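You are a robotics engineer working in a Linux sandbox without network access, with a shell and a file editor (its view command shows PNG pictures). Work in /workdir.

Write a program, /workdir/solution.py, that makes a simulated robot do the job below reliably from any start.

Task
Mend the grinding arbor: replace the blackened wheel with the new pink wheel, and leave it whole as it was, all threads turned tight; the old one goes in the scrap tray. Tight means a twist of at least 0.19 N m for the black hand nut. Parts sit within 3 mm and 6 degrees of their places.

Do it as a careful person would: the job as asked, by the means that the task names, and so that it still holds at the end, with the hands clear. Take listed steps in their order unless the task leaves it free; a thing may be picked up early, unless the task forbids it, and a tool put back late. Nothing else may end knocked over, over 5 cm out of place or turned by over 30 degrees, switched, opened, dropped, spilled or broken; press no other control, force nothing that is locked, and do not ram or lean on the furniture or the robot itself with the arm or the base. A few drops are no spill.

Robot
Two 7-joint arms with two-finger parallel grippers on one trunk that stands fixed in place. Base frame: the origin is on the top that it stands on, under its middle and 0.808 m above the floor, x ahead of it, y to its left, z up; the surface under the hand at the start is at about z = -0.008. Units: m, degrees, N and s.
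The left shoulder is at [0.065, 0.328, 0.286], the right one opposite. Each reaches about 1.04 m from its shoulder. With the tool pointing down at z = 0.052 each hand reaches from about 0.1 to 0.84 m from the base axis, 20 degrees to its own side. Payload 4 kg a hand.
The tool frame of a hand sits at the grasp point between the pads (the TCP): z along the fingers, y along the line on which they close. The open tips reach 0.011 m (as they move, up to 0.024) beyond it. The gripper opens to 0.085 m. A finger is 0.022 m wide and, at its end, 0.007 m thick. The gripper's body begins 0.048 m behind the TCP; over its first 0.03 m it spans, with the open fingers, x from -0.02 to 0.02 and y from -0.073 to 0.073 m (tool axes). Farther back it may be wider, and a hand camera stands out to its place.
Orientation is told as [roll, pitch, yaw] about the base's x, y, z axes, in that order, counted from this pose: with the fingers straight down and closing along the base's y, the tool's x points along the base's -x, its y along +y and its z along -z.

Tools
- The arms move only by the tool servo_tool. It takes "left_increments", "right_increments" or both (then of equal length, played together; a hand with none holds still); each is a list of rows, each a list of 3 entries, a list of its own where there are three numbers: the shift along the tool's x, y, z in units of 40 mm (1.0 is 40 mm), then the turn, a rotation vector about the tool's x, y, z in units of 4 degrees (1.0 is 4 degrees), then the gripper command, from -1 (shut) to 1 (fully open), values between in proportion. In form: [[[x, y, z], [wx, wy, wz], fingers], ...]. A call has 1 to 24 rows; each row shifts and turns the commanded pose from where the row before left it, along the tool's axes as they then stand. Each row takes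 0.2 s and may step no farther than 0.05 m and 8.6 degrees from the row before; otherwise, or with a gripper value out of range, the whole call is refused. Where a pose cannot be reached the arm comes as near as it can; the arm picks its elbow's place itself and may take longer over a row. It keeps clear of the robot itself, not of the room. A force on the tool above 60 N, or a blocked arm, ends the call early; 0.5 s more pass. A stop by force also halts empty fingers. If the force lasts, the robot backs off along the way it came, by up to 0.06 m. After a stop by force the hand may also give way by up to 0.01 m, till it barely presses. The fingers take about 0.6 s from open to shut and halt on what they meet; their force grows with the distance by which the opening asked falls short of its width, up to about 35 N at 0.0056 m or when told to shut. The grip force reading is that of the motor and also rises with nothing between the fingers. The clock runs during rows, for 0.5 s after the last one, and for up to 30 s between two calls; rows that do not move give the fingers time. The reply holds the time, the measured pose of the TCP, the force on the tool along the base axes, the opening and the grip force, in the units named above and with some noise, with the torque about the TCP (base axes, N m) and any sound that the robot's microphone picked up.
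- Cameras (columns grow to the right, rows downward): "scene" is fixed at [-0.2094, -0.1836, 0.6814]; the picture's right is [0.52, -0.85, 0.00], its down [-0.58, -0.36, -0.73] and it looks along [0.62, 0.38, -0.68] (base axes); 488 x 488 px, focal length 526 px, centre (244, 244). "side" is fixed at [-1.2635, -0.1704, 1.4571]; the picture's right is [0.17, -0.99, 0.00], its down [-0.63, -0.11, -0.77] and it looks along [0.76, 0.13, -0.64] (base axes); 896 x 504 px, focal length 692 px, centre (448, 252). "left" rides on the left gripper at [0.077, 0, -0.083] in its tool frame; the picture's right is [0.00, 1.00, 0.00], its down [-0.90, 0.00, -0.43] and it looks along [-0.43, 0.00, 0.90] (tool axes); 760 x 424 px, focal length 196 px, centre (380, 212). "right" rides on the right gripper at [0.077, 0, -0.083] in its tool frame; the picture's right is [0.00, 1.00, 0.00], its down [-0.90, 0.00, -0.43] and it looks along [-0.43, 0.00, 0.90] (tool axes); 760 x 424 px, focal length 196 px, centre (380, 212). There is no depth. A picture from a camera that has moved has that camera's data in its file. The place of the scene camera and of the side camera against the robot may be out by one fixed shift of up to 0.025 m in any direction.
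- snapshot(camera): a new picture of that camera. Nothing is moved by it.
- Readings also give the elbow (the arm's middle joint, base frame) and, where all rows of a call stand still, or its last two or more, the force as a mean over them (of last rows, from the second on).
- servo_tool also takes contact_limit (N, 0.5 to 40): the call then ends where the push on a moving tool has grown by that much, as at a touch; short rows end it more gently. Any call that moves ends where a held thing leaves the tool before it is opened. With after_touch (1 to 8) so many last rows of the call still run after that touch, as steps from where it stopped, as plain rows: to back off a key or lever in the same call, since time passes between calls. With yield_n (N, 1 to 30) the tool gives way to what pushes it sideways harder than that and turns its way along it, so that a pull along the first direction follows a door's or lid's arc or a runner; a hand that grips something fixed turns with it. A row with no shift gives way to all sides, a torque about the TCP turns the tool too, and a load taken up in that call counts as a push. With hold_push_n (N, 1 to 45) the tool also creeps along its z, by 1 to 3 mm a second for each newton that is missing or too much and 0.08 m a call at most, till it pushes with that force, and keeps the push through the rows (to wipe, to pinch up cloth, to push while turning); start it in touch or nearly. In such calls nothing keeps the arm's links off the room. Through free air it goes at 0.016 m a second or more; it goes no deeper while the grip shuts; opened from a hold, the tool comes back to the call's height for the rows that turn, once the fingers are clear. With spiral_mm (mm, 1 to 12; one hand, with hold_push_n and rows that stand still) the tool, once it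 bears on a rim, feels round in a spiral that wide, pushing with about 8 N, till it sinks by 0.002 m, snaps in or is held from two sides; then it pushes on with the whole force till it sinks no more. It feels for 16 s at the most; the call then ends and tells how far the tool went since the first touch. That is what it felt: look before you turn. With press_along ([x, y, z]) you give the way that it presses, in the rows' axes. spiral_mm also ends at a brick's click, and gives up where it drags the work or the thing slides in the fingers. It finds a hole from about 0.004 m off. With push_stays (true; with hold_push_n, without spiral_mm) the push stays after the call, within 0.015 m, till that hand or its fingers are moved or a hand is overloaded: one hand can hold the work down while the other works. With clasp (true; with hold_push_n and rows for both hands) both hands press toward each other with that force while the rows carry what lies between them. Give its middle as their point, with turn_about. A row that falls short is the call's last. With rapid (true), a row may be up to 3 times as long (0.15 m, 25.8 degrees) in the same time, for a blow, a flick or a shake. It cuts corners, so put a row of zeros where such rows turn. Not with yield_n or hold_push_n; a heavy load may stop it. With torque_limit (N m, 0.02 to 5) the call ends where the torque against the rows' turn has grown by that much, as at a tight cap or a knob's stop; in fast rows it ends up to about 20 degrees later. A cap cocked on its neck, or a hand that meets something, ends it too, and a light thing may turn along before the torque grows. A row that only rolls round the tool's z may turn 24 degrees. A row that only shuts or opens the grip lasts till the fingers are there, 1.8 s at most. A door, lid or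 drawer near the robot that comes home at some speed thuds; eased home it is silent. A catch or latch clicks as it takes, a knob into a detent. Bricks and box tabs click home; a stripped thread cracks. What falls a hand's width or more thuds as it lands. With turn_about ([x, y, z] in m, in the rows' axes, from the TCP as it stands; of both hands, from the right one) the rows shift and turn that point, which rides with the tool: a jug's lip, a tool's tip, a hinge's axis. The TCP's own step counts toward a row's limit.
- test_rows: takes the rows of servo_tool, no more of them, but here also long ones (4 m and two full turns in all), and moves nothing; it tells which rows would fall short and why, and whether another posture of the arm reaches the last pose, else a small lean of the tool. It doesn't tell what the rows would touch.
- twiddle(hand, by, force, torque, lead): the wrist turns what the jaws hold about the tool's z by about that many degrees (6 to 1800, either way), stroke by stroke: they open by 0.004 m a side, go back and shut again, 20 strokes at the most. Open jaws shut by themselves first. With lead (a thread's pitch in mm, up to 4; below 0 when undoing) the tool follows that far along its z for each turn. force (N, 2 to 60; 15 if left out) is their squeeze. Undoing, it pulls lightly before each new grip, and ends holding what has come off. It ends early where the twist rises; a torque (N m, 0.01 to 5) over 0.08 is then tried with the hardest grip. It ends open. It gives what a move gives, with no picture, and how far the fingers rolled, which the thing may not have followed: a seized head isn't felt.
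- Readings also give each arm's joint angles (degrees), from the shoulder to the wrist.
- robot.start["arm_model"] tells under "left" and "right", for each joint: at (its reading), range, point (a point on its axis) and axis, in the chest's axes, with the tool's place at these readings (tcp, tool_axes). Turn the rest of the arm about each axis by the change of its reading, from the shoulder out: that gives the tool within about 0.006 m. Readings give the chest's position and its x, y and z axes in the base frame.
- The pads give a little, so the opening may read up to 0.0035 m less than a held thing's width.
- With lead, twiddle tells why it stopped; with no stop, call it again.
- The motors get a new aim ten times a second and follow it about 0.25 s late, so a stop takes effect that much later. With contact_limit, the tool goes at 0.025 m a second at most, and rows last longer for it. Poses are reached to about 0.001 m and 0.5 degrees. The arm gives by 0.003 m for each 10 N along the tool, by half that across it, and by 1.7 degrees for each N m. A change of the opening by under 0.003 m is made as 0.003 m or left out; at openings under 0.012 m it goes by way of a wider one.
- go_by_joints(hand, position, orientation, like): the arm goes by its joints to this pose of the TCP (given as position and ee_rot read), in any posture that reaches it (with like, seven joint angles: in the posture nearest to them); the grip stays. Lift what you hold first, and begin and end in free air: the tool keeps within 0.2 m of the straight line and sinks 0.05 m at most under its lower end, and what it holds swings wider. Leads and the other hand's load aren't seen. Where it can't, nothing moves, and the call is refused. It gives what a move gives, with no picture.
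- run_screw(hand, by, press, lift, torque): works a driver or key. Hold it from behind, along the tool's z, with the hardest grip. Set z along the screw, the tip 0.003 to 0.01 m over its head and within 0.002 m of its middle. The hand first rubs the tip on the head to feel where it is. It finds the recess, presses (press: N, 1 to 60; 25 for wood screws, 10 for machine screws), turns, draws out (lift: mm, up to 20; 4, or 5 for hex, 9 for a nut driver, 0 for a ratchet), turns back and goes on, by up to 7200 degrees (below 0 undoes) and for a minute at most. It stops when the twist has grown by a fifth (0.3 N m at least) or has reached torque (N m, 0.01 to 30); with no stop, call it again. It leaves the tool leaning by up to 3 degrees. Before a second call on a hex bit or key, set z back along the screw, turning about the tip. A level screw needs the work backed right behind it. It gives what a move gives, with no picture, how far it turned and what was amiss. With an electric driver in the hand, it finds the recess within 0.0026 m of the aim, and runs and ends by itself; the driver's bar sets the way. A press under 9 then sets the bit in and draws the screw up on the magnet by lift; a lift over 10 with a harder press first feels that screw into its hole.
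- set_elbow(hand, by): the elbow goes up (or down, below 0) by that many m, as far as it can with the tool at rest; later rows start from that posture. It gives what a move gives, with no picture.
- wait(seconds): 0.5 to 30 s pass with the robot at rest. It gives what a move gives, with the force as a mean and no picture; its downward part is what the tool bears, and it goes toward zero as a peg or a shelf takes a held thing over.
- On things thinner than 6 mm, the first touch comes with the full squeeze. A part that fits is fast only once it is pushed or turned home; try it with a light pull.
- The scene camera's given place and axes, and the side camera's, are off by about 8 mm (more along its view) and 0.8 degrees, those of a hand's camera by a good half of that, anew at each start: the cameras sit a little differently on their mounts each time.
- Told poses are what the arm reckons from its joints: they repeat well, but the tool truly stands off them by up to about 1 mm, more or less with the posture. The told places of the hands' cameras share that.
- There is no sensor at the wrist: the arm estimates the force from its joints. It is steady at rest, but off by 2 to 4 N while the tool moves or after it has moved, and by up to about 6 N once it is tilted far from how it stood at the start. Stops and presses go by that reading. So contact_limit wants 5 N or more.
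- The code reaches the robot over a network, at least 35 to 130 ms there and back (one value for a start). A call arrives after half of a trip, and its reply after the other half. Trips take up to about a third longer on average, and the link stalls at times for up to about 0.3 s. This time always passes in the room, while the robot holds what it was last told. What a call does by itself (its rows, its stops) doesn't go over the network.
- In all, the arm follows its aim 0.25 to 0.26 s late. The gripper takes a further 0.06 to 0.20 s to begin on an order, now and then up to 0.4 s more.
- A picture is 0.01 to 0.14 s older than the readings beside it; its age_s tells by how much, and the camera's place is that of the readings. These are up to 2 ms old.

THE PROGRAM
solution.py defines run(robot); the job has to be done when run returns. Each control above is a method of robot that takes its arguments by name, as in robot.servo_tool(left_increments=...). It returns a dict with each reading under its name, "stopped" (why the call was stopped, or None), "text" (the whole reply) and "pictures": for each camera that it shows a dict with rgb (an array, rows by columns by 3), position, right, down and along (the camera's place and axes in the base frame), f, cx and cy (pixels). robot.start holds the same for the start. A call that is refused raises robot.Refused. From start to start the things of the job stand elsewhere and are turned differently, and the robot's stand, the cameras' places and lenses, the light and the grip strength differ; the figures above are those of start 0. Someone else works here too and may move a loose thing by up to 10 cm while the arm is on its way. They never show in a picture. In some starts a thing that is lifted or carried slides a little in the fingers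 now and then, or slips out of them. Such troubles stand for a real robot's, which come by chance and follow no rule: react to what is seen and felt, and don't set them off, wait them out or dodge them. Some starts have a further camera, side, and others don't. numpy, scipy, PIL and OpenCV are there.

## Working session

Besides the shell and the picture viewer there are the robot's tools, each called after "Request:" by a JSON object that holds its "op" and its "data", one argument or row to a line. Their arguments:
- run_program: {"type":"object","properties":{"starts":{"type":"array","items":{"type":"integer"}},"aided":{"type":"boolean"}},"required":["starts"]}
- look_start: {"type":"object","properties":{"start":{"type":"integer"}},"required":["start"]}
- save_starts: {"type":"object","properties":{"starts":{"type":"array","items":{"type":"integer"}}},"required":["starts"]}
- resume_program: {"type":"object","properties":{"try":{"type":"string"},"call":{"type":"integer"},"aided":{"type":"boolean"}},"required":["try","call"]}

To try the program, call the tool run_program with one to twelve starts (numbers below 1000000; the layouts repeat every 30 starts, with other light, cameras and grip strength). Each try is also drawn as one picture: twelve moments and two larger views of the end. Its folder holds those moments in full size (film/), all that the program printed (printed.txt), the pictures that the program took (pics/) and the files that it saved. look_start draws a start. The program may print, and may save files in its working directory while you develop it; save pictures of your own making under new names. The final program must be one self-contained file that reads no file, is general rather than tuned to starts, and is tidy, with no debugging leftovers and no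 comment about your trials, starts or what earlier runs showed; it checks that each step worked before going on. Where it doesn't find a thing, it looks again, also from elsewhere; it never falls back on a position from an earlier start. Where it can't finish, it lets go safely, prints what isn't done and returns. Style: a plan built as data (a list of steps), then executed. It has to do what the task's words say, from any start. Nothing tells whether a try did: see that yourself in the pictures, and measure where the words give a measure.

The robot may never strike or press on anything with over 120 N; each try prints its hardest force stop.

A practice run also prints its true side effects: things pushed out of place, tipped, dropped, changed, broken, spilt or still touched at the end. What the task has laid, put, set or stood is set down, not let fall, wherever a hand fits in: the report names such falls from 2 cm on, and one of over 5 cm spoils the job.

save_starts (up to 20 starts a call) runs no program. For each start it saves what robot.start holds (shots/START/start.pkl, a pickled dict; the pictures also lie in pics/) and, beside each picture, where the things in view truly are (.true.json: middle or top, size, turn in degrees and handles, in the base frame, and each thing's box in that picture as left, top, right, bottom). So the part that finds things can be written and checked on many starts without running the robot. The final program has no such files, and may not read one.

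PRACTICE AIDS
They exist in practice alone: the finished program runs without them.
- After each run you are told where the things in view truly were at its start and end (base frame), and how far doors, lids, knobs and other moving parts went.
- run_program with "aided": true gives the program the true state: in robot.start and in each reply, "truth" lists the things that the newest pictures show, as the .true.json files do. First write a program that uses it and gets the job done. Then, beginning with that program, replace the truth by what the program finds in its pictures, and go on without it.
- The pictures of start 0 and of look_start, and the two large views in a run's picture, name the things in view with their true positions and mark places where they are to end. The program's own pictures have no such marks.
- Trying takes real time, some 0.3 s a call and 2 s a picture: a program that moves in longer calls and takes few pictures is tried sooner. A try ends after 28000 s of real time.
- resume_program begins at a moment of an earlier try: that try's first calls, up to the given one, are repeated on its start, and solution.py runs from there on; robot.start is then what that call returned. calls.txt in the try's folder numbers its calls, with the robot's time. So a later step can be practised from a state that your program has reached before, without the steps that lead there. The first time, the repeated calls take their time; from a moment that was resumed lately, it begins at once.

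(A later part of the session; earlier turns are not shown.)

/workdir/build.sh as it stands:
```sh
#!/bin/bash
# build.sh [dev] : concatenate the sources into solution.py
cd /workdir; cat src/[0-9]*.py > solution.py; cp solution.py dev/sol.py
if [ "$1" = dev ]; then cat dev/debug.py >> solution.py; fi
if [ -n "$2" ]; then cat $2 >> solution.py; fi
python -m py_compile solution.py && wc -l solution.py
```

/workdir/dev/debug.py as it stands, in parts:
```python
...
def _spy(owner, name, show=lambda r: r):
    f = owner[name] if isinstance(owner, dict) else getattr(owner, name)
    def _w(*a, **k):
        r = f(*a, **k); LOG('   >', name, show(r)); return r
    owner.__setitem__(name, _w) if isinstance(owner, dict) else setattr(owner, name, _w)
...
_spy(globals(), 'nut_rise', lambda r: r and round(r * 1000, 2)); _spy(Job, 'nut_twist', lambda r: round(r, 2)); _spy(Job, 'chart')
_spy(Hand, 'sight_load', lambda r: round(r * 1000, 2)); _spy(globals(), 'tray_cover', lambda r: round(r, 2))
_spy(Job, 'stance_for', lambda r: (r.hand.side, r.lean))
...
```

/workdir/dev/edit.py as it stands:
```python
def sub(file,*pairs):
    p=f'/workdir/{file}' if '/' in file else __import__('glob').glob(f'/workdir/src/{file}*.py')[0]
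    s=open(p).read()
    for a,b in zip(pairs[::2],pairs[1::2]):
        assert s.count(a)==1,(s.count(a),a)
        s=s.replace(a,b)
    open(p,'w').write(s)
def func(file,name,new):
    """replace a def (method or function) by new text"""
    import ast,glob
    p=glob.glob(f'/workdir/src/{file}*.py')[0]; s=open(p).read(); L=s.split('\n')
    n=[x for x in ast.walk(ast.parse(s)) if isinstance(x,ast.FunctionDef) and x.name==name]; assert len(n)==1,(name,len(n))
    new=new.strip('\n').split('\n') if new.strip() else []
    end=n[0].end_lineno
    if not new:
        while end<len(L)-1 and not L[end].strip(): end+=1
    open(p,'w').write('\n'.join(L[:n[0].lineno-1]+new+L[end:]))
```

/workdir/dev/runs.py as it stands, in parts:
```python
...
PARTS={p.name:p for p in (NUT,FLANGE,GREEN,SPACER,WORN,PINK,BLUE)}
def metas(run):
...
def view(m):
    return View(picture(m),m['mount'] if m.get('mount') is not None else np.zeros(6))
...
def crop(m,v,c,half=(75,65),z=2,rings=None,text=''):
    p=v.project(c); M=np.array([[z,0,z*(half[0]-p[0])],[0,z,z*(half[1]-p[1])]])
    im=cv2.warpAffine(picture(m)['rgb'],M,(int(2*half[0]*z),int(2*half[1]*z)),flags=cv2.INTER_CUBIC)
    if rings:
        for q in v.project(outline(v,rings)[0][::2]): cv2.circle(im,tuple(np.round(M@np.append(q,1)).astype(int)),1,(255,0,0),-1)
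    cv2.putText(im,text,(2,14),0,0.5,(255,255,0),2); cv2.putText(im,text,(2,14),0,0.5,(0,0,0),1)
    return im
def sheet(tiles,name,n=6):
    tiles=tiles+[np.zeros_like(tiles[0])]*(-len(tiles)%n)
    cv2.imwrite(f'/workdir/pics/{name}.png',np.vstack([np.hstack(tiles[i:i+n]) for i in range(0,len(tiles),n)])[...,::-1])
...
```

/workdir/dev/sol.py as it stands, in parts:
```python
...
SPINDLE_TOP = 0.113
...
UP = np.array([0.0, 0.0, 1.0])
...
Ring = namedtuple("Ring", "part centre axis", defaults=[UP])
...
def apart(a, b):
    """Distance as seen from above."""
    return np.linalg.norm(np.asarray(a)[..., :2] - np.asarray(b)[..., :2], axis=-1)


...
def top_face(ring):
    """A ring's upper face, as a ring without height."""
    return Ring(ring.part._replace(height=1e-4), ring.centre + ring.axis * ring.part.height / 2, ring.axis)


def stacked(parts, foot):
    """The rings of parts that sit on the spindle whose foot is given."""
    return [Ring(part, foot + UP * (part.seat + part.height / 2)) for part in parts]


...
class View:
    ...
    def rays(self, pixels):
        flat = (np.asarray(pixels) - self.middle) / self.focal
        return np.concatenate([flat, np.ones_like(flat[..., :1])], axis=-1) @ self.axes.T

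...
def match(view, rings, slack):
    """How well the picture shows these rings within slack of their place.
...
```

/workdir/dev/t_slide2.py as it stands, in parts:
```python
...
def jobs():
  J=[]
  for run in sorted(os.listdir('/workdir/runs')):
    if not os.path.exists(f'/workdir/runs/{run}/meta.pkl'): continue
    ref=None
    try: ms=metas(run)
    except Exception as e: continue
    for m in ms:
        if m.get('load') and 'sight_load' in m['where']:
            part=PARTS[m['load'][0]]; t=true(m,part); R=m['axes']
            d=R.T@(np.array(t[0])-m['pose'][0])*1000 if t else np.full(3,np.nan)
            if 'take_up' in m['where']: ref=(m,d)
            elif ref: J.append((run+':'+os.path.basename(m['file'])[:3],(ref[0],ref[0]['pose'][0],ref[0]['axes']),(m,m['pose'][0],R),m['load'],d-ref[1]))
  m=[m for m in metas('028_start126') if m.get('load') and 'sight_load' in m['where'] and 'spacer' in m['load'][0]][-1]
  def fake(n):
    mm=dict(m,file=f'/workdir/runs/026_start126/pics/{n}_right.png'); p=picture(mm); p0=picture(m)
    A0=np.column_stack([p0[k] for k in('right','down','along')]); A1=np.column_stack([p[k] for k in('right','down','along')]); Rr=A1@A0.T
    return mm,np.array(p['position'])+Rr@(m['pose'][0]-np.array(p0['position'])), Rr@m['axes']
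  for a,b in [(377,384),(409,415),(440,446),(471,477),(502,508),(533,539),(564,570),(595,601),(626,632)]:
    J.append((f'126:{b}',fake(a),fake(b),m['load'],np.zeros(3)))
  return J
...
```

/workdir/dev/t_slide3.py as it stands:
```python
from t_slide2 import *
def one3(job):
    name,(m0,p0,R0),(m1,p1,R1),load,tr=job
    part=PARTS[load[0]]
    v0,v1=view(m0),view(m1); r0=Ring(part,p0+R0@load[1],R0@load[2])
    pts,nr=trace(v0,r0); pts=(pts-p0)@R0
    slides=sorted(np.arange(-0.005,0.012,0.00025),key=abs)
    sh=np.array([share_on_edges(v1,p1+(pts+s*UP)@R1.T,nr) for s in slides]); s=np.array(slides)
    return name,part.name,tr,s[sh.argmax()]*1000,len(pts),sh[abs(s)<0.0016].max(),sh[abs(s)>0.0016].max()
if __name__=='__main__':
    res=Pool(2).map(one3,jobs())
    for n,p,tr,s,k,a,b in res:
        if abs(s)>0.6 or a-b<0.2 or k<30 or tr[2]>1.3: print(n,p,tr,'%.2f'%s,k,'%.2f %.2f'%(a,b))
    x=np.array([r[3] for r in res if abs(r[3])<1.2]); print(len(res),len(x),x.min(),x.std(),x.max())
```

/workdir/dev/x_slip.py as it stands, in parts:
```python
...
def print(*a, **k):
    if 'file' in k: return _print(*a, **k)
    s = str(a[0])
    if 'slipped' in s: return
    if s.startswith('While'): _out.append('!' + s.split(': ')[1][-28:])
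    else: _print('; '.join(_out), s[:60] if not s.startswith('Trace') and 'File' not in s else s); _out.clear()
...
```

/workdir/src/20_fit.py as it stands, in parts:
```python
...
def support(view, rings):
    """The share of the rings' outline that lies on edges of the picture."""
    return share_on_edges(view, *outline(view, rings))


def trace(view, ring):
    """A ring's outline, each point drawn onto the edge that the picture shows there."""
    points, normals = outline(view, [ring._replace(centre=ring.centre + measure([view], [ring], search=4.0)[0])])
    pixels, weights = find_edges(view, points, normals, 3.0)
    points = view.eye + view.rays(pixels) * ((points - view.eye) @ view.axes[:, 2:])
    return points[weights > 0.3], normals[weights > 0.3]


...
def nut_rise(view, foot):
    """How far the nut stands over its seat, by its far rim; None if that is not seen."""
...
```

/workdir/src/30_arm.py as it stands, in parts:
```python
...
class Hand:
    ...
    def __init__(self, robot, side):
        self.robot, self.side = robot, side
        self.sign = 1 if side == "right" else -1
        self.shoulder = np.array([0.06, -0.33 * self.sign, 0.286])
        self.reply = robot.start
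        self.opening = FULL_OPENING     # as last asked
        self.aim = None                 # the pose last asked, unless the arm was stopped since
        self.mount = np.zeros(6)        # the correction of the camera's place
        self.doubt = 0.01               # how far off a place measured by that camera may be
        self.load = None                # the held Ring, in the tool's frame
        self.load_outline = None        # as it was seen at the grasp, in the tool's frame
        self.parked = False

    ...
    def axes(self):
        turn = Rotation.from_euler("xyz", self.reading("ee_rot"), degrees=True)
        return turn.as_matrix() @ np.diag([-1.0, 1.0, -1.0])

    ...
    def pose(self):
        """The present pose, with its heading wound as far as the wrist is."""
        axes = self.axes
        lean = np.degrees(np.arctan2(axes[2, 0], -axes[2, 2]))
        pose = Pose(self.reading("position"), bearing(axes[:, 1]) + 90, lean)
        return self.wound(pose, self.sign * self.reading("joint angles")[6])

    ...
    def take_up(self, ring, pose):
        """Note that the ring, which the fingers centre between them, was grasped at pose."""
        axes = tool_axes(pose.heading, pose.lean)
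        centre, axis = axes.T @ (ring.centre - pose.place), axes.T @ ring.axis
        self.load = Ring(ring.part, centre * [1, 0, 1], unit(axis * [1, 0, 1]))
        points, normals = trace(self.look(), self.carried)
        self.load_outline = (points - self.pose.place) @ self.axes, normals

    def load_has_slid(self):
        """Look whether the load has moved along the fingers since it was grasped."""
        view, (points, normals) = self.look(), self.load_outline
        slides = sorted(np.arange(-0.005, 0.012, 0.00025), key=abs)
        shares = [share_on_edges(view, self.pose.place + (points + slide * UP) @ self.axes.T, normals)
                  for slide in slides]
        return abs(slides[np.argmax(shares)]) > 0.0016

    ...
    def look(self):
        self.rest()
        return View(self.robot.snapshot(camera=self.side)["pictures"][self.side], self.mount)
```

```bash
cd /workdir/dev; python - <<'EOF'
from edit import *
sub('20','''    """A ring's outline, each point drawn onto the edge that the picture shows there."""''',
'''    """A ring's outline in the camera's frame, each point drawn onto the edge that shows there."""''',
'''    points = view.eye + view.rays(pixels) * ((points''','''    points = view.rays(pixels) * ((points''')
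sub('30','''as it was seen at the grasp, in the tool's frame''','''as the camera saw it at the grasp''',
'''        points, normals = trace(self.look(), self.carried)
        self.load_outline = (points - self.pose.place) @ self.axes, normals
''','''        self.load_outline = trace(self.look(), self.carried)
''',
'''self.pose.place + (points + slide * UP) @ self.axes.T, normals)''','''view.eye + points @ view.axes.T + slide * self.axes[:, 2], normals)''')
sub('dev/debug.py',"_spy(Hand, 'sight_load', lambda r: round(r * 1000, 2))","_spy(Hand, 'load_has_slid', lambda r: r)")
sub('dev/t_slide3.py',"; pts=(pts-p0)@R0","","p1+(pts+s*UP)@R1.T","v1.eye+pts@v1.axes.T+s*R1[:,2]")
sub('dev/t_slide2.py',"if m.get('load') and 'sight_load' in m['where']:","if m.get('load') and ('take_up' in m['where'] or 'load_has_slid' in m['where']):")
EOF
cd ..; ./build.sh; cd dev; python t_slide3.py
```

```text
1715 solution.py
015_start33:315 pink wheel [ 0.3 -0.8  0.1] 0.25 128 0.01 0.00
015_start33:349 brass spacer [-0.4  0.5  0.6] 10.25 64 0.00 0.01
015_start33:381 thin green wheel [-0.2  0.2  0.6] 0.00 125 0.00 0.00
015_start33:414 steel flange [0.2 0.1 1.1] 0.00 112 0.00 0.00
015_start33:447 black hand nut [0.2 0.1 0.6] 0.00 58 0.00 0.00
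015_start34:435 pink wheel [nan nan nan] 0.00 128 0.00 0.00
015_start34:468 brass spacer [ 0.4 -0.2 -0. ] 0.00 64 0.00 0.00
015_start34:501 thin green wheel [0.1 0.1 0.2] 11.00 128 0.00 0.01
015_start34:533 steel flange [0.1 0.1 0.2] 0.00 123 0.00 0.00
015_start34:566 black hand nut [-0.7  0.9 -0.1] 0.00 59 0.00 0.00
015_start35:294 pink wheel [ 0.2  0.  -0.1] 0.00 128 0.00 0.00
015_start35:348 brass spacer [ 0.4  0.  -0.6] 6.00 64 0.00 0.03
015_start35:381 thin green wheel [nan nan nan] 2.00 128 0.01 0.01
015_start35:413 steel flange [0.2 0.9 4.9] 4.50 113 0.01 0.01
015_start35:444 steel flange [ 0.7  0.3 -0.9] 9.00 110 0.01 0.01
015_start35:478 black hand nut [-1.3  1.2 -1.1] 0.00 63 0.00 0.00
015_start36:292 pink wheel [ 0.4 -0.2  0.2] 0.00 128 0.00 0.00
015_start36:326 brass spacer [-0.3 -0.2 -0.4] -1.00 63 0.02 0.02
015_start36:359 thin green wheel [ 1.  -0.1  0.7] 1.25 127 0.00 0.00
015_start36:391 steel flange [-0.3  0.8  0.1] 7.50 106 0.01 0.02
015_start36:424 black hand nut [ 0.3 -0.7  0.5] 0.00 50 0.00 0.00
015_start37:354 pink wheel [ 0.2 -0.5  0.4] 0.00 128 0.00 0.00
015_start37:387 brass spacer [ 0.6 -0.5 -0.3] 0.00 64 0.00 0.00
015_start37:420 thin green wheel [0.1 0.5 0.1] 4.00 128 0.01 0.01
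015_start37:452 steel flange [ 0.  -0.3  0.1] -2.75 119 0.00 0.01
015_start37:484 black hand nut [-1.5 -0.2  0.2] 0.00 64 0.00 0.00
015_start38:322 pink wheel [-0.5 -0.6 -0.3] -3.25 128 0.01 0.01
015_start38:355 brass spacer [ 0.1 -0.1  1.4] 4.50 64 0.00 0.00
015_start38:387 brass spacer [ 0.  -0.6 -0. ] 4.75 64 0.00 0.00
015_start38:432 thin green wheel [ 0.6 -0.1  0. ] 0.00 127 0.00 0.00
015_start38:465 steel flange [ 0.8  0.1 -0.2] -5.00 115 0.01 0.01
015_start38:498 black hand nut [-0.9  1.   0.3] 0.00 63 0.00 0.00
015_start41:325 pink wheel [ 0.8 -0.2  0.7] 0.00 128 0.00 0.00
015_start41:385 brass spacer [-0.4 -0.   3.4] -5.00 63 0.01 0.03
015_start41:416 brass spacer [0.8 1.4 0.8] -1.00 63 0.02 0.02
015_start41:450 thin green wheel [-1.  -0.3  0.2] 10.00 128 0.01 0.01
015_start41:482 steel flange [-0.1  0.6  0.2] 0.00 117 0.00 0.00
015_start41:518 black hand nut [ 1.1 -0.8  0.6] 0.00 49 0.00 0.00
015_start43:362 pink wheel [-0.8  0.7  0.1] 0.00 128 0.00 0.00
015_start43:395 brass spacer [0.2 0.7 0.7] 0.00 64 0.00 0.00
015_start43:427 thin green wheel [-0.3 -0.3  0.6] 0.00 128 0.00 0.00
015_start43:460 steel flange [0.1 0.7 0.1] 0.00 127 0.00 0.00
015_start43:494 black hand nut [ 0.3 -0.1 -0. ] 0.00 54 0.00 0.00
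015_start56:292 pink wheel [ 0.2 -0.7 -0.2] 0.00 128 0.00 0.00
015_start56:326 brass spacer [ 0.4  0.1 -0.6] 11.75 64 0.02 0.02
015_start56:360 thin green wheel [-0.3 -1.  -0.1] 0.00 128 0.00 0.00
015_start56:392 steel flange [-0.4 -0.  -0.1] 0.00 126 0.00 0.00
015_start56:427 black hand nut [0.  0.2 0.3] 0.00 64 0.00 0.00
015_start59:396 pink wheel [0.2 0.9 0.5] 0.00 128 0.00 0.00
015_start59:448 brass spacer [-0.5  1.3  0. ] 0.00 64 0.00 0.00
015_start59:482 thin green wheel [0.2 0.7 0.1] 0.00 126 0.00 0.00
015_start59:514 steel flange [-0.1 -0.4  0. ] 0.00 121 0.00 0.00
015_start59:547 black hand nut [ 0.2 -0.9 -0.2] 0.00 60 0.00 0.00
016_start69:310 pink wheel [-0.6 -0.2  0.7] 5.00 128 0.01 0.01
016_start69:344 brass spacer [ 0.  -0.4 -0. ] 0.00 64 0.00 0.00
016_start69:376 thin green wheel [ 0.1 -0.2 -0.2] 0.00 128 0.00 0.00
016_start69:409 steel flange [0.1 0.2 0.7] 0.00 115 0.00 0.00
016_start69:444 black hand nut [-0.7 -0.2  0.6] 10.50 61 0.00 0.01
016_start69:498 black hand nut [-0.2  0.3 -0.8] 4.75 60 0.00 0.00
016_start70:286 pink wheel [ 0.4 -0.1 -0.2] 0.00 128 0.00 0.00
016_start70:319 brass spacer [-0.6  1.8 -0.7] 0.00 63 0.00 0.00
016_start70:352 thin green wheel [ 1.7  0.5 -0.2] 0.00 128 0.00 0.00
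016_start70:384 steel flange [-0.1  0.2 -0.2] 0.00 110 0.00 0.00
016_start70:418 black hand nut [-0.7 -1.2 -0.4] 6.00 55 0.01 0.02
016_start72:328 pink wheel [-0.7 -0.   0.5] -1.75 128 0.00 0.01
016_start72:376 brass spacer [-0. -1.  3.] 0.00 64 0.00 0.00
016_start72:407 brass spacer [-0.  -0.5  0.4] 0.00 64 0.00 0.00
016_start72:440 thin green wheel [0.5 0.2 0.4] 1.25 128 0.01 0.01
016_start72:474 steel flange [-0.2  0.3 -0.5] 7.25 96 0.00 0.00
016_start72:508 black hand nut [ 0.6 -1.1  0.5] 11.75 50 0.00 0.02
016_start74:371 pink wheel [ 0.4 -0.6 -0.5] 5.00 128 0.00 0.01
016_start74:404 brass spacer [-0.5 -0.3 -0.3] 0.00 64 0.00 0.00
016_start74:439 thin green wheel [ 0.4  0.1 -0.2] -5.00 127 0.00 0.01
016_start74:471 steel flange [-0.3  0.1 -0.5] 0.00 113 0.00 0.00
016_start74:507 black hand nut [-0.5  0.3 -0.6] 0.00 54 0.00 0.00
016_start75:330 pink wheel [-0.5  0.3  0.9] 0.00 128 0.00 0.00
016_start75:377 brass spacer [ 0.4  0.  -0.2] 0.00 63 0.00 0.00
016_start75:408 brass spacer [-0.5  0.2 -0. ] 0.00 63 0.00 0.00
016_start75:441 thin green wheel [0.4 0.3 0.7] 4.00 125 0.00 0.00
016_start75:475 steel flange [-0.3 -0.2  0.7] 0.00 76 0.00 0.00
016_start75:508 black hand nut [ 0.4 -1.  -0. ] 11.50 53 0.00 0.00
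016_start76:291 pink wheel [-0.4  0.1 -0.1] 0.00 128 0.00 0.00
016_start76:327 brass spacer [1.  0.5 0.3] 0.00 64 0.00 0.00
016_start76:360 thin green wheel [-1.  -0.8 -0.3] 1.75 127 0.01 0.01
016_start76:392 steel flange [ 0.7 -0.7 -0.2] 11.75 120 0.00 0.00
016_start76:427 black hand nut [-1.2 -1.7  0.1] 0.00 55 0.00 0.00
016_start77:285 pink wheel [-0.   0.8 -0.1] 0.00 128 0.00 0.00
016_start77:319 brass spacer [ 0.8 -0.3 -0.2] 0.00 64 0.00 0.00
016_start77:352 thin green wheel [ 0.4 -0.1  0.5] 0.00 128 0.00 0.00
016_start77:384 steel flange [0.4 0.1 0.2] -5.00 120 0.01 0.01
016_start77:417 black hand nut [ 0.3 -0.3 -0.6] 0.00 48 0.00 0.00
016_start79:365 pink wheel [ 0.  -0.4  0.1] -1.00 128 0.01 0.01
016_start79:399 brass spacer [-0.6  0.1  0.4] 0.00 64 0.00 0.00
016_start79:431 thin green wheel [-0.4 -0.2  0.4] 0.00 128 0.00 0.00
016_start79:463 steel flange [ 0.2 -0.4 -0. ] 0.00 121 0.00 0.00
016_start79:496 black hand nut [ 0.6  0.3 -0.2] 0.00 53 0.00 0.00
016_start81:285 pink wheel [0.4 1.  1.4] -4.50 128 0.00 0.02
016_start81:316 pink wheel [-0.2  0.1  0.3] 11.75 128 0.01 0.02
016_start81:350 brass spacer [-0.  -0.3 -0.3] 0.00 64 0.00 0.00
016_start81:383 thin green wheel [-0.2 -0.1  0.1] 0.00 128 0.00 0.00
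016_start81:415 steel flange [-0.3 -0.4  0.3] 8.00 116 0.01 0.01
016_start81:448 black hand nut [-1.4  1.7 -0.5] 0.00 64 0.00 0.00
016_start82:312 pink wheel [ 0.3 -0.5 -0.5] 0.00 128 0.00 0.00
016_start82:346 brass spacer [ 0.3  0.1 -0.6] 0.00 64 0.00 0.00
016_start82:379 thin green wheel [ 0.4 -0.1 -0.6] 0.00 128 0.00 0.00
016_start82:411 steel flange [ 0.8 -0.5  0.1] 11.50 115 0.00 0.01
016_start82:443 black hand nut [0.6 0.3 0.1] 0.50 64 0.00 0.00
016_start83:285 pink wheel [-1.2 -0.6 -0.6] 8.00 128 0.00 0.00
016_start83:319 brass spacer [-0.6  0.5 -0.7] 0.00 64 0.00 0.00
016_start83:352 thin green wheel [-1.8 -1.7  0.4] 0.00 128 0.00 0.00
016_start83:384 steel flange [-0.4  0.5 -0.4] 0.00 118 0.00 0.00
016_start83:417 black hand nut [-0.   2.  -0.7] 10.75 53 0.00 0.00
016_start83:471 black hand nut [0.2 0.7 1.4] 8.25 53 0.00 0.02
016_start83:525 black hand nut [-1.5  0.1  0.9] 11.25 54 0.00 0.01
016_start83:579 black hand nut [-1.1 -0.1 -0. ] -0.25 56 0.00 0.00
016_start84:290 pink wheel [0.1 0.  0.4] -4.50 128 0.00 0.01
016_start84:324 brass spacer [ 0.3  0.5 -0.3] 0.00 64 0.00 0.00
016_start84:356 thin green wheel [ 0.3 -0.1 -0.4] 0.00 128 0.00 0.00
016_start84:389 steel flange [ 0.1 -0.4 -0. ] 0.00 125 0.00 0.00
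016_start84:421 black hand nut [ 0.6  0.4 -0.2] -3.50 64 0.00 0.02
019_start0:347 pink wheel [ 0.4  0.8 -0.2] 11.00 128 0.00 0.01
019_start0:380 brass spacer [ 0.4  1.1 -0.6] 0.00 63 0.00 0.00
019_start0:413 thin green wheel [-0.2 -0.3 -0.1] 7.75 128 0.00 0.01
019_start0:449 steel flange [-0.4  0.4 -0.3] 3.00 122 0.00 0.00
019_start0:482 black hand nut [ 0.9  0.  -0.4] 0.25 45 0.00 0.00
019_start1:386 pink wheel [-0.5  0.2 -0.5] 0.00 128 0.00 0.00
019_start1:419 brass spacer [-0.1 -0.2 -0.1] 9.25 64 0.00 0.00
019_start1:451 thin green wheel [-0.5 -1.1  0.1] 0.00 128 0.00 0.00
019_start1:483 steel flange [ 0.2  0.8 -0.3] 0.00 122 0.00 0.00
019_start1:518 black hand nut [ 2.2 -0.9  0.1] 0.00 44 0.00 0.00
019_start10:371 pink wheel [nan nan nan] 0.00 128 0.00 0.00
019_start10:405 brass spacer [nan nan nan] 0.00 64 0.00 0.00
019_start10:437 thin green wheel [nan nan nan] 0.00 128 0.00 0.00
019_start10:480 thin green wheel [nan nan nan] 0.00 128 0.00 0.00
019_start10:514 steel flange [nan nan nan] 0.00 111 0.00 0.00
019_start10:588 steel flange [nan nan nan] 0.00 106 0.00 0.00
019_start10:621 black hand nut [ 0.4 -1.1  2.9] 9.75 40 0.00 0.03
019_start10:653 black hand nut [ 0.9 -0.4 -0.7] 10.50 41 0.00 0.03
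019_start13:344 pink wheel [-0.3  0.2  0.3] 6.25 128 0.01 0.02
019_start13:378 brass spacer [-0.1  0.  -0.1] -1.75 64 0.01 0.02
019_start13:410 thin green wheel [-0.4 -0.4  0.1] -0.50 128 0.00 0.00
019_start13:442 steel flange [ 0.2  0.8 -0.1] 0.00 120 0.00 0.00
019_start13:475 black hand nut [-0.2  0.2 -0.2] -4.00 48 0.00 0.00
019_start16:353 pink wheel [-0.6 -0.1 -0.1] 0.00 128 0.00 0.00
019_start16:387 brass spacer [-0.   0.5 -0.1] 0.00 60 0.00 0.00
019_start16:419 thin green wheel [-1.2  0.1 -0.1] 7.50 128 0.00 0.01
019_start16:451 steel flange [-0.7 -0.2  0.1] 3.00 109 0.00 0.00
019_start16:486 black hand nut [-0.3  1.5 -0.1] 0.00 37 0.00 0.00
019_start17:399 pink wheel [ 0.7 -0.7  1. ] 0.00 128 0.00 0.00
019_start17:432 brass spacer [-0.2  0.2  0.7] 4.00 63 0.01 0.03
019_start17:464 thin green wheel [-0.6  0.2  0.8] 0.00 128 0.00 0.00
019_start17:498 steel flange [ 0.2 -0.5  0.3] 4.75 113 0.00 0.01
019_start17:533 black hand nut [-1.1  0.   0.6] 0.00 53 0.00 0.00
019_start23:335 pink wheel [-0.3 -0.2  0.1] 11.75 128 0.00 0.00
019_start23:369 brass spacer [ 0.5 -0.1 -0.1] 0.00 64 0.00 0.00
019_start23:401 thin green wheel [-0.1  0.3 -0.1] 4.50 128 0.00 0.01
019_start23:438 steel flange [ 0.8 -0.3 -0.1] 0.00 124 0.00 0.00
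019_start23:471 black hand nut [0.9 0.3 0.3] 0.00 61 0.00 0.00
019_start26:358 pink wheel [-0.1  0.7 -0.4] 0.00 128 0.00 0.00
019_start26:392 brass spacer [-0.9  0.7 -0.2] 0.00 64 0.00 0.00
019_start26:425 thin green wheel [-0.1 -0.1  0.3] 0.00 128 0.00 0.00
019_start26:457 steel flange [-1.  -0.1 -0.3] 0.00 122 0.00 0.00
019_start26:490 black hand nut [ 0.1 -0.1 -0.2] 0.00 63 0.00 0.00
019_start4:429 pink wheel [0.3 0.4 0.3] -5.00 128 0.01 0.01
019_start4:463 brass spacer [ 0.1  1.2 -0.8] 3.25 64 0.01 0.02
019_start4:495 thin green wheel [-0.2 -0.3 -0.9] 3.50 126 0.02 0.02
019_start4:540 steel flange [ 0.1  0.2 -0.3] 0.00 112 0.00 0.00
019_start4:631 steel flange [ 0.7  0.4 -0.7] 0.00 112 0.00 0.00
019_start4:664 black hand nut [ 0.3 -0.6  0.3] 0.00 37 0.00 0.00
019_start6:381 pink wheel [ 1.   0.7 -0.3] 0.00 128 0.00 0.00
019_start6:415 brass spacer [ 0.7 -0.1 -0.2] 0.00 64 0.00 0.00
019_start6:447 thin green wheel [ 0.5  0.9 -0.4] -3.50 128 0.01 0.01
019_start6:479 steel flange [ 0.4 -0.3  4.1] -2.75 116 0.01 0.02
019_start6:511 steel flange [0.4 0.3 0. ] 0.00 117 0.00 0.00
019_start6:544 black hand nut [-0.1  2.   0.3] 9.50 53 0.00 0.00
024_start0:253 black hand nut [ 1.   0.7 -0.6] 0.00 35 0.00 0.00
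024_start1:258 black hand nut [ 2.3 -0.1 -0.8] 6.75 46 0.00 0.02
024_start1:387 black hand nut [ 2.1  0.3 -0.3] 7.75 60 0.00 0.01
024_start11:261 black hand nut [-0.3 -0.3  0.8] 0.00 41 0.00 0.00
024_start11:382 black hand nut [ 0.5 -0.8  0.7] 0.00 59 0.00 0.00
024_start19:258 black hand nut [ 0.9 -0.6 -0.1] 11.25 45 0.00 0.02
024_start19:348 black hand nut [ 0.7 -0.9  5. ] 0.00 47 0.00 0.00
024_start19:380 black hand nut [-0.3  0.2  2.8] 0.00 46 0.00 0.00
024_start19:411 black hand nut [ 0.5 -0.4 -0. ] -3.00 49 0.00 0.00
024_start19:539 black hand nut [ 1.1 -0.4  0.1] 0.00 51 0.00 0.00
024_start29:260 black hand nut [-1.1 -0.3 -0.9] 0.00 30 0.00 0.00
024_start29:382 black hand nut [-0.4 -0.3 -0.6] 0.00 45 0.00 0.00
024_start4:330 black hand nut [-0.8 -1.7  0.1] 0.00 52 0.00 0.00
024_start7:248 black hand nut [-0.6 -0.8  0.3] 0.00 39 0.00 0.00
024_start7:369 black hand nut [ 0.6  0.2 -0.1] 0.00 54 0.00 0.00
024_start75:274 black hand nut [-0.4 -0.5 -0.2] 0.00 35 0.00 0.00
024_start75:406 black hand nut [-1.3 -0.5  0.5] 1.50 50 0.03 0.02
025_start0:253 black hand nut [-0.1  0.4 -0.5] 0.00 36 0.00 0.00
025_start0:390 black hand nut [-0.   0.6 -0.9] 0.00 60 0.00 0.00
025_start13:259 black hand nut [ 0.4  0.2 -0.5] 0.00 41 0.00 0.00
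025_start13:397 black hand nut [-0.   0.7 -0.3] 0.00 57 0.00 0.00
025_start27:311 black hand nut [0.8 0.6 0.1] 11.50 37 0.01 0.03
025_start27:436 black hand nut [-0.5  1.  -0.2] -1.75 51 0.00 0.02
025_start6:250 black hand nut [-0.5  0.7 -0.2] 0.00 39 0.00 0.00
025_start6:375 black hand nut [ 0.2  0.5 -0.7] -0.25 45 0.02 0.01
027_start126:301 pink wheel [ 0.2 -1.1 -0.1] 0.00 128 0.00 0.00
027_start126:335 brass spacer [ 0.4 -0.1 -0.6] 0.75 64 0.00 0.00
027_start126:369 thin green wheel [ 0.2  0.  -0.2] 0.00 128 0.00 0.00
027_start126:402 steel flange [-0.3 -0.9 -0.2] 0.00 91 0.00 0.00
027_start126:435 black hand nut [-0.   1.4 -1. ] 0.00 49 0.00 0.00
028_start126:325 pink wheel [nan nan nan] 0.00 128 0.00 0.00
028_start126:359 brass spacer [nan nan nan] 0.00 64 0.00 0.00
028_start126:407 thin green wheel [nan nan nan] 0.00 127 0.00 0.00
028_start126:439 steel flange [nan nan nan] 0.00 93 0.00 0.00
028_start126:472 black hand nut [nan nan nan] 0.00 50 0.00 0.00
126:384 brass spacer [0. 0. 0.] 0.00 64 0.00 0.00
126:415 brass spacer [0. 0. 0.] 0.00 64 0.00 0.00
126:446 brass spacer [0. 0. 0.] 0.00 64 0.00 0.00
126:477 brass spacer [0. 0. 0.] 0.00 64 0.00 0.00
126:508 brass spacer [0. 0. 0.] 0.00 64 0.00 0.00
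126:539 brass spacer [0. 0. 0.] 0.00 64 0.00 0.00
126:570 brass spacer [0. 0. 0.] 0.00 64 0.00 0.00
126:601 brass spacer [0. 0. 0.] 0.00 64 0.00 0.00
126:632 brass spacer [0. 0. 0.] 0.00 64 0.00 0.00
219 149 -0.9999999999999966 0.16945478084500146 0.750000000000005
```

```bash
cd /workdir/dev; python - <<'EOF'
from edit import *
sub('20','''    points = view.rays(pixels) * ((points''','''    points = (view.rays(pixels) @ view.axes) * ((points''')
EOF
cd ..; ./build.sh; cd dev; python t_slide3.py | tail -22
```

```text
1715 solution.py
015_start35:413 steel flange [0.2 0.9 4.9] 5.25 113 0.20 0.72
015_start38:355 brass spacer [ 0.1 -0.1  1.4] 1.50 64 0.95 0.92
015_start41:385 brass spacer [-0.4 -0.   3.4] 3.00 63 0.42 0.95
016_start72:376 brass spacer [-0. -1.  3.] 2.75 64 0.48 0.93
016_start81:285 pink wheel [0.4 1.  1.4] 1.50 128 0.94 0.90
016_start83:471 black hand nut [0.2 0.7 1.4] 0.00 53 0.80 0.35
019_start10:588 steel flange [nan nan nan] 2.00 106 0.73 0.85
019_start10:621 black hand nut [ 0.4 -1.1  2.9] 2.75 40 0.59 0.83
019_start16:451 steel flange [-0.7 -0.2  0.1] 0.00 109 0.52 0.39
019_start6:479 steel flange [ 0.4 -0.3  4.1] 3.00 116 0.39 0.61
024_start19:258 black hand nut [ 0.9 -0.6 -0.1] 0.00 45 0.64 0.44
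024_start19:348 black hand nut [ 0.7 -0.9  5. ] 4.75 47 0.35 0.63
024_start19:380 black hand nut [-0.3  0.2  2.8] 2.00 46 0.59 0.68
024_start75:274 black hand nut [-0.4 -0.5 -0.2] -0.75 35 0.73 0.56
219 209 -0.7499999999999963 0.14514651973318207 0.5000000000000048
```

```bash
cd /workdir/dev; cat debug.py; sed -n 296,350p ../src/50_job.py; for r in ../runs/*; do [ -f $r/meta.pkl ] && echo -n "$(basename $r) "; done
```

```text
# ===== development wrapper =====
import pickle, sys, time, traceback
np.set_printoptions(suppress=True, linewidth=220, precision=1)
_log = open('log.txt', 'w'); _J = []; _n = [0]; _clock = [0]
def LOG(*a): print(' '.join(' '.join(map(str, a)).split()).replace('[ ', '[').replace('array', ''), file=_log, flush=True)
def _callers():
    names = [f.name for f in traceback.extract_stack() if not f.name.startswith(('_', '<'))]
    names = names[names.index('carry_out') + 1:] if 'carry_out' in names else names[-4:]
    return '/'.join(n for n in names if n not in ('play', 'call', 'take', 'travel'))
class _Robot:
    def __init__(s, r): s.r = r; s.start = r.start; s.Refused = r.Refused
    def __getattr__(s, name):
        def call(**k):
            rep = getattr(s.r, name)(**k); _n[0] += 1
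            job = _J[0]; b = job.bench
            if name == 'snapshot':
                cam = k['camera']; h = next((h for h in job.hands if h.side == cam), None)
                T = {t['name']: (t.get('centre', t.get('top')), t.get('tilt'), t.get('yaw')) for t in rep.get('truth') or []}
                meta = dict(n=_n[0], cam=cam, where=_callers(), truth=T, foot=b.foot, table=b.table, stack=[p.name for p in b.stack],
                            loose={p.name: (r.centre, r.axis) for p, r in b.loose.items()}, tray=b.tray and tuple(b.tray), leaflet=b.leaflet and tuple(b.leaflet))
                if h: meta.update(mount=h.mount, pose=tuple(h.pose), axes=h.axes, width=float(h.reading('gripper_width')), load=h.load and (h.load.part.name, h.load.centre, h.load.axis))
                pickle.dump(meta, open('meta.pkl', 'ab'))
                LOG(_n[0], 'SNAP', cam, _callers())
            elif name == 'test_rows':
                if 'fall short' in rep['text']: LOG(_n[0], 'TEST', rep['text'][:300].replace('\n', ' | '))
            else:
                side = k.get('hand') or next((x for x in ('left', 'right') if x + '_increments' in k), None) or _clock[0]
                _clock[0] = side
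                g = lambda key: np.asarray(rep[f'{side}_{key}'], float)
                rel = (g('position') - (b.foot if b.foot is not None else 0)) * 1000
                extra = [l[:160] for l in rep['text'].split('\n') if l and not l.startswith(('left_', 'right_', 'chest', 'clock', 'stops so')) and 'joints allow' not in l]
                extra = [('TOUCH' if 'changed by as much' in l else l) for l in extra]
                LOG(_n[0], f"{rep['clock']:.0f}s", side[0], _callers(), rel, g('ee_rot'), 'F', g('wrist_force'), f"Tz {g('wrist_torque')[2]:.2f} w {g('gripper_width')*1000:.1f} g {g('grasp_force'):.0f}", g('joint angles').round().astype(int), *extra)
            return rep
        return call
def _spy(owner, name, show=lambda r: r):
    f = owner[name] if isinstance(owner, dict) else getattr(owner, name)
    def _w(*a, **k):
        r = f(*a, **k); LOG('   >', name, show(r)); return r
    owner.__setitem__(name, _w) if isinstance(owner, dict) else setattr(owner, name, _w)
_spy(globals(), 'calibrate', lambda r: (r[0][:3] * 1000, np.degrees(r[0][3:]), r[1] * 1000, float(round(r[2], 2))))
_spy(globals(), 'measure', lambda r: (r[0] * 1000, float(round(r[1], 2))))
_spy(globals(), 'find_tray', lambda r: (float(round(r[0], 2)), r[1] and (r[1][0] * 1000, round(r[1][1]))))
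_spy(globals(), 'sightings', lambda r: [((l * 100).astype(int), p * 1000) for l, p in r[:3]])
_spy(Job, 'rise_on_spindle', lambda r: r and round(r * 1000, 2))
_spy(globals(), 'nut_rise', lambda r: r and round(r * 1000, 2)); _spy(Job, 'nut_twist', lambda r: round(r, 2)); _spy(Job, 'chart')
_spy(Hand, 'load_has_slid', lambda r: r); _spy(globals(), 'tray_cover', lambda r: round(r, 2))
_spy(Job, 'stance_for', lambda r: (r.hand.side, r.lean))
_init = Job.__init__
def _i(s, robot): _J.append(s); _init(s, robot)
Job.__init__ = _i
_co = Job.carry_out
def _c(s, step): LOG('=====', step.words); return _co(s, step)
Job.carry_out = _c
_rec = Job.recover
def _r(s, e): LOG('!!!!! SETBACK', e); return _rec(s, e)
Job.recover = _r
_run = run
def run(robot):
    t = time.time(); c = time.process_time()
    try: _run(_Robot(robot))
    except Exception: print(traceback.format_exc()[-900:])
    print(f'calls {_n[0]} real {time.time() - t:.0f}s cpu {time.process_time() - c:.0f}s')
            pose = self.go(hand, list(filter(suits, grasp_poses(ring, lean))), lift, opening - 0.006, part)
            if match(hand.look(), [ring], hand.doubt)[0] > 0.3:
                break
        else:
            self.misses.append(ring.centre)
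            raise Setback(f"the {part.name} is not where it was seen")
        hand.move(raised(pose, lift - 0.008))
        hand.probe(pose, 8, step=0.003)
        hand.rest()
        grasp = hand.pose
        if grasp.place[2] > pose.place[2] + 0.003:
            self.bench.bumps += [grasp.place + hand.axes @ (0, side * opening / 2, fingertip(opening))
                                 for side in (-1, 1)]
            raise Setback(f"the fingers met something beside the {part.name}")
        if not hand.shut_on(part):
            self.misses.append(ring.centre)
            raise Setback(f"the fingers missed the {part.name}")
        hand.take_up(self.bench.loose.pop(part), grasp)
        hand.move(raised(pose, 0.03), step=0.01)
        return hand

    def spindle_pose(self, part, rise, twist):
        """The pose that grasps a part on the spindle."""
        ring, = stacked([part], self.bench.foot + rise * UP)
        return grasp_pose(ring, bearing(ring.centre - self.hand.shoulder) + twist, 0)

    def reach_round(self, part, rise, twist):
        """Bring the open fingers round a part on the spindle."""
        hand, pose = self.hand, self.spindle_pose(part, rise, twist)
        lift = SPINDLE_TOP + 0.025 - part.seat - rise
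        hand.set_jaws(2 * part.radius + 0.012)
        self.go(hand, [pose], lift, ignore=part)
        hand.move(raised(pose, lift - 0.01))
        if hand.probe(raised(pose, 0.004), 10):
            raise Setback(f"the fingers met something beside the {part.name}")
        hand.move(pose)

    def lift_off(self, part):
        """Take the topmost part from the spindle: from where it is seen, or else from its seat."""
        hand, bench, seen = self.hand, self.bench, self.rise_on_spindle(part) or 0.0
        for rise in [seen, 0.0] if seen > 0.003 else [seen]:
            self.reach_round(part, rise, -STROKE / 2 if part is NUT else 0)
            grasp = hand.pose
            if hand.shut_on(part):
                break
            hand.set_jaws(2 * part.radius + 0.012)
        else:
            bench.stack.remove(part)
            bench.expect_loose(part, bench.foot)
            raise Setback(f"the {part.name} is not on the spindle")
        if part is NUT:
            rise, grasp = self.unscrew(rise)
        bench.stack.remove(part)
        hand.take_up(*stacked([part], bench.foot + rise * UP), grasp)
        self.draw_up()
011_start0 011_start2 013_start0 013_start1 013_start11 013_start13 013_start18 013_start19 013_start20 013_start26 013_start29 013_start4 013_start7 013_start8 014_start10 014_start16 014_start17 014_start23 014_start27 014_start6 015_start33 015_start34 015_start35 015_start36 015_start37 015_start38 015_start39 015_start41 015_start43 015_start49 015_start56 015_start59 016_start69 016_start70 016_start72 016_start74 016_start75 016_start76 016_start77 016_start79 016_start81 016_start82 016_start83 016_start84 019_start0 019_start1 019_start10 019_start13 019_start16 019_start17 019_start23 019_start26 019_start4 019_start6 020_start0 020_start1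 020_start10 020_start13 020_start17 020_start23 020_start4 020_start6 021_start0 021_start1 021_start10 021_start2 021_start23 021_start4 021_start6 021_start7 022_start10 022_start11 022_start12 022_start13 022_start2 022_start8 024_start0 024_start1 024_start11 024_start19 024_start29 024_start4 024_start7 024_start75 025_start0 025_start13 025_start27 025_start6 027_start126 028_start126 
```

```bash
cd /workdir/dev; cat > t_margins.py <<'EOF'
from runs import *
from multiprocessing import Pool
def one(run):
    out=[]
    try: ms=metas(run)
    except Exception: return out
    for m in ms:
        w=m['where']
        if m['cam'] not in('left','right') or m['foot'] is None: continue
        tag=run+':'+os.path.basename(m['file'])[:3]
        if w.startswith('put_on/rise_on_spindle'):
            part=PARTS[m['stack'][-1]]; v=view(m)
            rises=np.arange(0,SPINDLE_TOP-part.seat+0.002,0.001)
            seen=np.array([support(v,[top_face(*stacked([part],m['foot']+r*UP))]) for r in rises])+0.08*(rises==0)
            out.append(('seat '+part.name,seen[:4].max()-seen[4:].max(),tag))
        elif w.endswith('pick_up/look'):
            v=view(m); 
            n,(c,a)=min(m['loose'].items(),key=lambda kv:apart(kv[1][0],m['pose'][0]))
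            out.append(('pre '+n,match(v,[Ring(PARTS[n],c,a)],0.003 if np.any(m['mount']) else 0.01)[0],tag))
        elif w=='start_nut/look' and run>='019':
            r=nut_rise(view(m),m['foot']); out.append(('startnut',-99 if r is None else r*1000,tag))
    return out
if __name__=='__main__':
    runs=[r for r in sorted(os.listdir('/workdir/runs')) if r>=(sys.argv[1] if sys.argv[1:] else '015') and os.path.exists(f'/workdir/runs/{r}/meta.pkl')]
    R=sum(Pool(2).map(one,runs),[])
    for k in sorted({r[0] for r in R}):
        x=sorted((r[1],r[2]) for r in R if r[0]==k)
        print(k,len(x),'median %.2f'%x[len(x)//2][0],' '.join('%.2f(%s)'%t for t in x[:4]))
    print(np.sort([r[1] for r in R if r[0]=='startnut']))
EOF
time python t_margins.py; grep -h "> tray_cover" ../runs/0{15,16,19,27,28}*/log.txt | awk '{print $3}' | sort -n | tr '\n' ' '; echo; grep -h "> calibrate" ../runs/0{15,16,19,27,28}*/log.txt | awk '{print $NF}' | sort -n | head -8 | tr '\n' ' '
```

```text
pre black hand nut 101 median 0.91 -0.02(024_start4:247) 0.11(025_start0:306) 0.83(024_start19:525) 0.83(015_start36:411)
pre blackened wheel 7 median 0.91 0.85(015_start43:316) 0.89(016_start82:268) 0.89(015_start37:305) 0.91(015_start34:360)
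pre brass spacer 35 median 0.89 -0.14(015_start59:417) 0.02(016_start75:351) 0.13(016_start72:350) 0.51(015_start34:255)
pre pink wheel 34 median 0.89 -0.06(016_start74:345) 0.80(015_start34:423) 0.81(015_start56:279) 0.81(027_start126:288)
pre steel flange 26 median 0.72 0.44(016_start75:462) 0.44(027_start126:389) 0.44(028_start126:216) 0.44(028_start126:427)
pre thin green wheel 26 median 0.83 -0.03(028_start126:381) -0.01(015_start38:406) 0.67(015_start59:470) 0.71(016_start76:347)
seat brass spacer 34 median 0.35 0.17(019_start1:430) 0.17(016_start74:417) 0.22(019_start0:391) 0.23(015_start35:359)
seat pink wheel 34 median 0.31 0.07(015_start56:304) 0.07(028_start126:337) 0.08(019_start16:365) 0.10(016_start74:383)
seat steel flange 34 median 0.39 0.22(015_start59:525) 0.25(028_start126:450) 0.26(019_start13:453) 0.27(019_start23:448)
seat thin green wheel 34 median 0.51 0.15(028_start126:417) 0.20(027_start126:380) 0.22(016_start75:453) 0.29(015_start56:370)
startnut 25 median 8.50 4.00(024_start11:270) 4.00(024_start19:267) 4.25(024_start19:420) 4.25(024_start7:257)
[ 4.   4.   4.3  4.3  4.3  4.5  4.8  5.   5.3  5.5  6.   6.8  8.5  8.8  9.3  9.3  9.5  9.5  9.8 10.  10.3 10.5 11.  11.3 11.3]
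0.0 0.0 0.0 0.0 0.0 0.0 0.0 0.0 0.0 0.0 0.0 0.0 0.0 0.0 0.0 0.0 0.0 0.0 0.0 0.0 0.0 0.0 0.0 0.0 0.0 0.0 0.0 0.0 0.0 0.0 0.01 0.01 0.01 0.01 0.01 0.01 0.02 0.92 0.94 0.95 0.95 0.95 0.95 0.95 0.95 0.96 0.96 0.96 0.97 0.97 0.97 0.97 0.98 0.98 0.98 0.98 0.98 0.99 0.99 0.99 0.99 0.99 1.0 1.0 1.0 1.0 1.0 1.01 1.01 1.02 1.02 1.03 
0.64) 0.64) 0.64) 0.65) 0.66) 0.66) 0.66) 0.66) 
real	0m7.160s
user	0m11.442s
sys	0m0.594s
```

```bash
cd /workdir/dev; cat > t_seat.py <<'EOF'
from runs import *
tiles=[]
for tag in '015_start56:304 028_start126:337 019_start16:365 016_start74:383 028_start126:417 019_start1:430'.split():
    run,n=tag.split(':'); m=next(m for m in metas(run) if os.path.basename(m['file']).startswith(n))
    part=PARTS[m['stack'][-1]]; v=view(m)
    rises=np.arange(-0.003,SPINDLE_TOP-part.seat+0.002,0.001)
    seen=np.array([support(v,[top_face(*stacked([part],m['foot']+r*UP))]) for r in rises])
    print(tag,(seen*100).round().astype(int))
    r=rises[7:][seen[7:].argmax()]
    tiles.append(crop(m,v,stacked([part],m['foot'])[0].centre,half=(65,60),z=3,rings=[top_face(*stacked([part],m['foot']+r*UP))],text=f'{tag} {r*1000:.0f}'))
sheet(tiles,'seat',3)
EOF
python t_seat.py
```

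```text
015_start56:304 [33 41 51 64 74 80 80 73 63 53 44 37 30 26 24 22 21 20 19 21 23 26 26 24 22 20 17 14 14 15 15 16 18 20 19 19 17 17 16 15 14 13 13 14 14 13 13 11  9  9 10 10 10  8  7  7  6  6  7  8  9  9  7  6  6  8
  9  8  7  8 10 10 10 12 11  9 10]
028_start126:337 [29 36 45 55 66 72 71 65 55 45 36 30 25 21 19 18 18 18 17 17 19 20 21 21 20 19 18 15 15 16 18 18 18 18 18 17 15 14 12 11 10 11 11  9  8  8  8  8  7  7  7  6  5  4  6  6  6  6  5  5  4  3  2  3  3  3
  3  3  4  4  4  5  5  5  5  5  6]
019_start16:365 [32 41 50 60 68 72 71 64 55 46 37 31 26 22 18 15 14 13 14 16 18 19 18 18 16 14 14 14 15 15 15 16 17 17 16 16 14 14 13 11 10  9  8  9  8  7  8  7  6  5  5  6  6  5  6  7  6  6  5  5  4  4  3  2  2  2
  2  3  3  4  4  3  3  4  5  5  3]
016_start74:383 [26 32 42 54 66 72 70 62 52 41 35 30 26 23 20 18 17 15 16 16 19 19 18 17 16 16 17 17 17 16 16 15 14 14 14 15 13 11 10  9  9  9 10  9 10  9  9  9  8  7  7  7  7  6  7  7  7  6  6  6  7  6  6  7 10 12
 11  8  7  7  7  8 11 10  7  6  9]
028_start126:417 [32 36 42 52 64 71 68 56 41 29 22 18 15 14 12 12 15 19 20 17 14 12 11 10 10  9  9  9 10 11 12 12 12 11  9  8  7  7  7  8  8  9  8]
019_start1:430 [57 64 65 59 52 49 50 49 49 47 45 37 32 28 27 26 27 25 21 17 17 15 16 18 20 19 20 20 19 20 20 16 15 15 15 16 13 17 19 13 11 10  9 14 19 24 24 23 19 21 24 24 23 20 16 12 17]
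```

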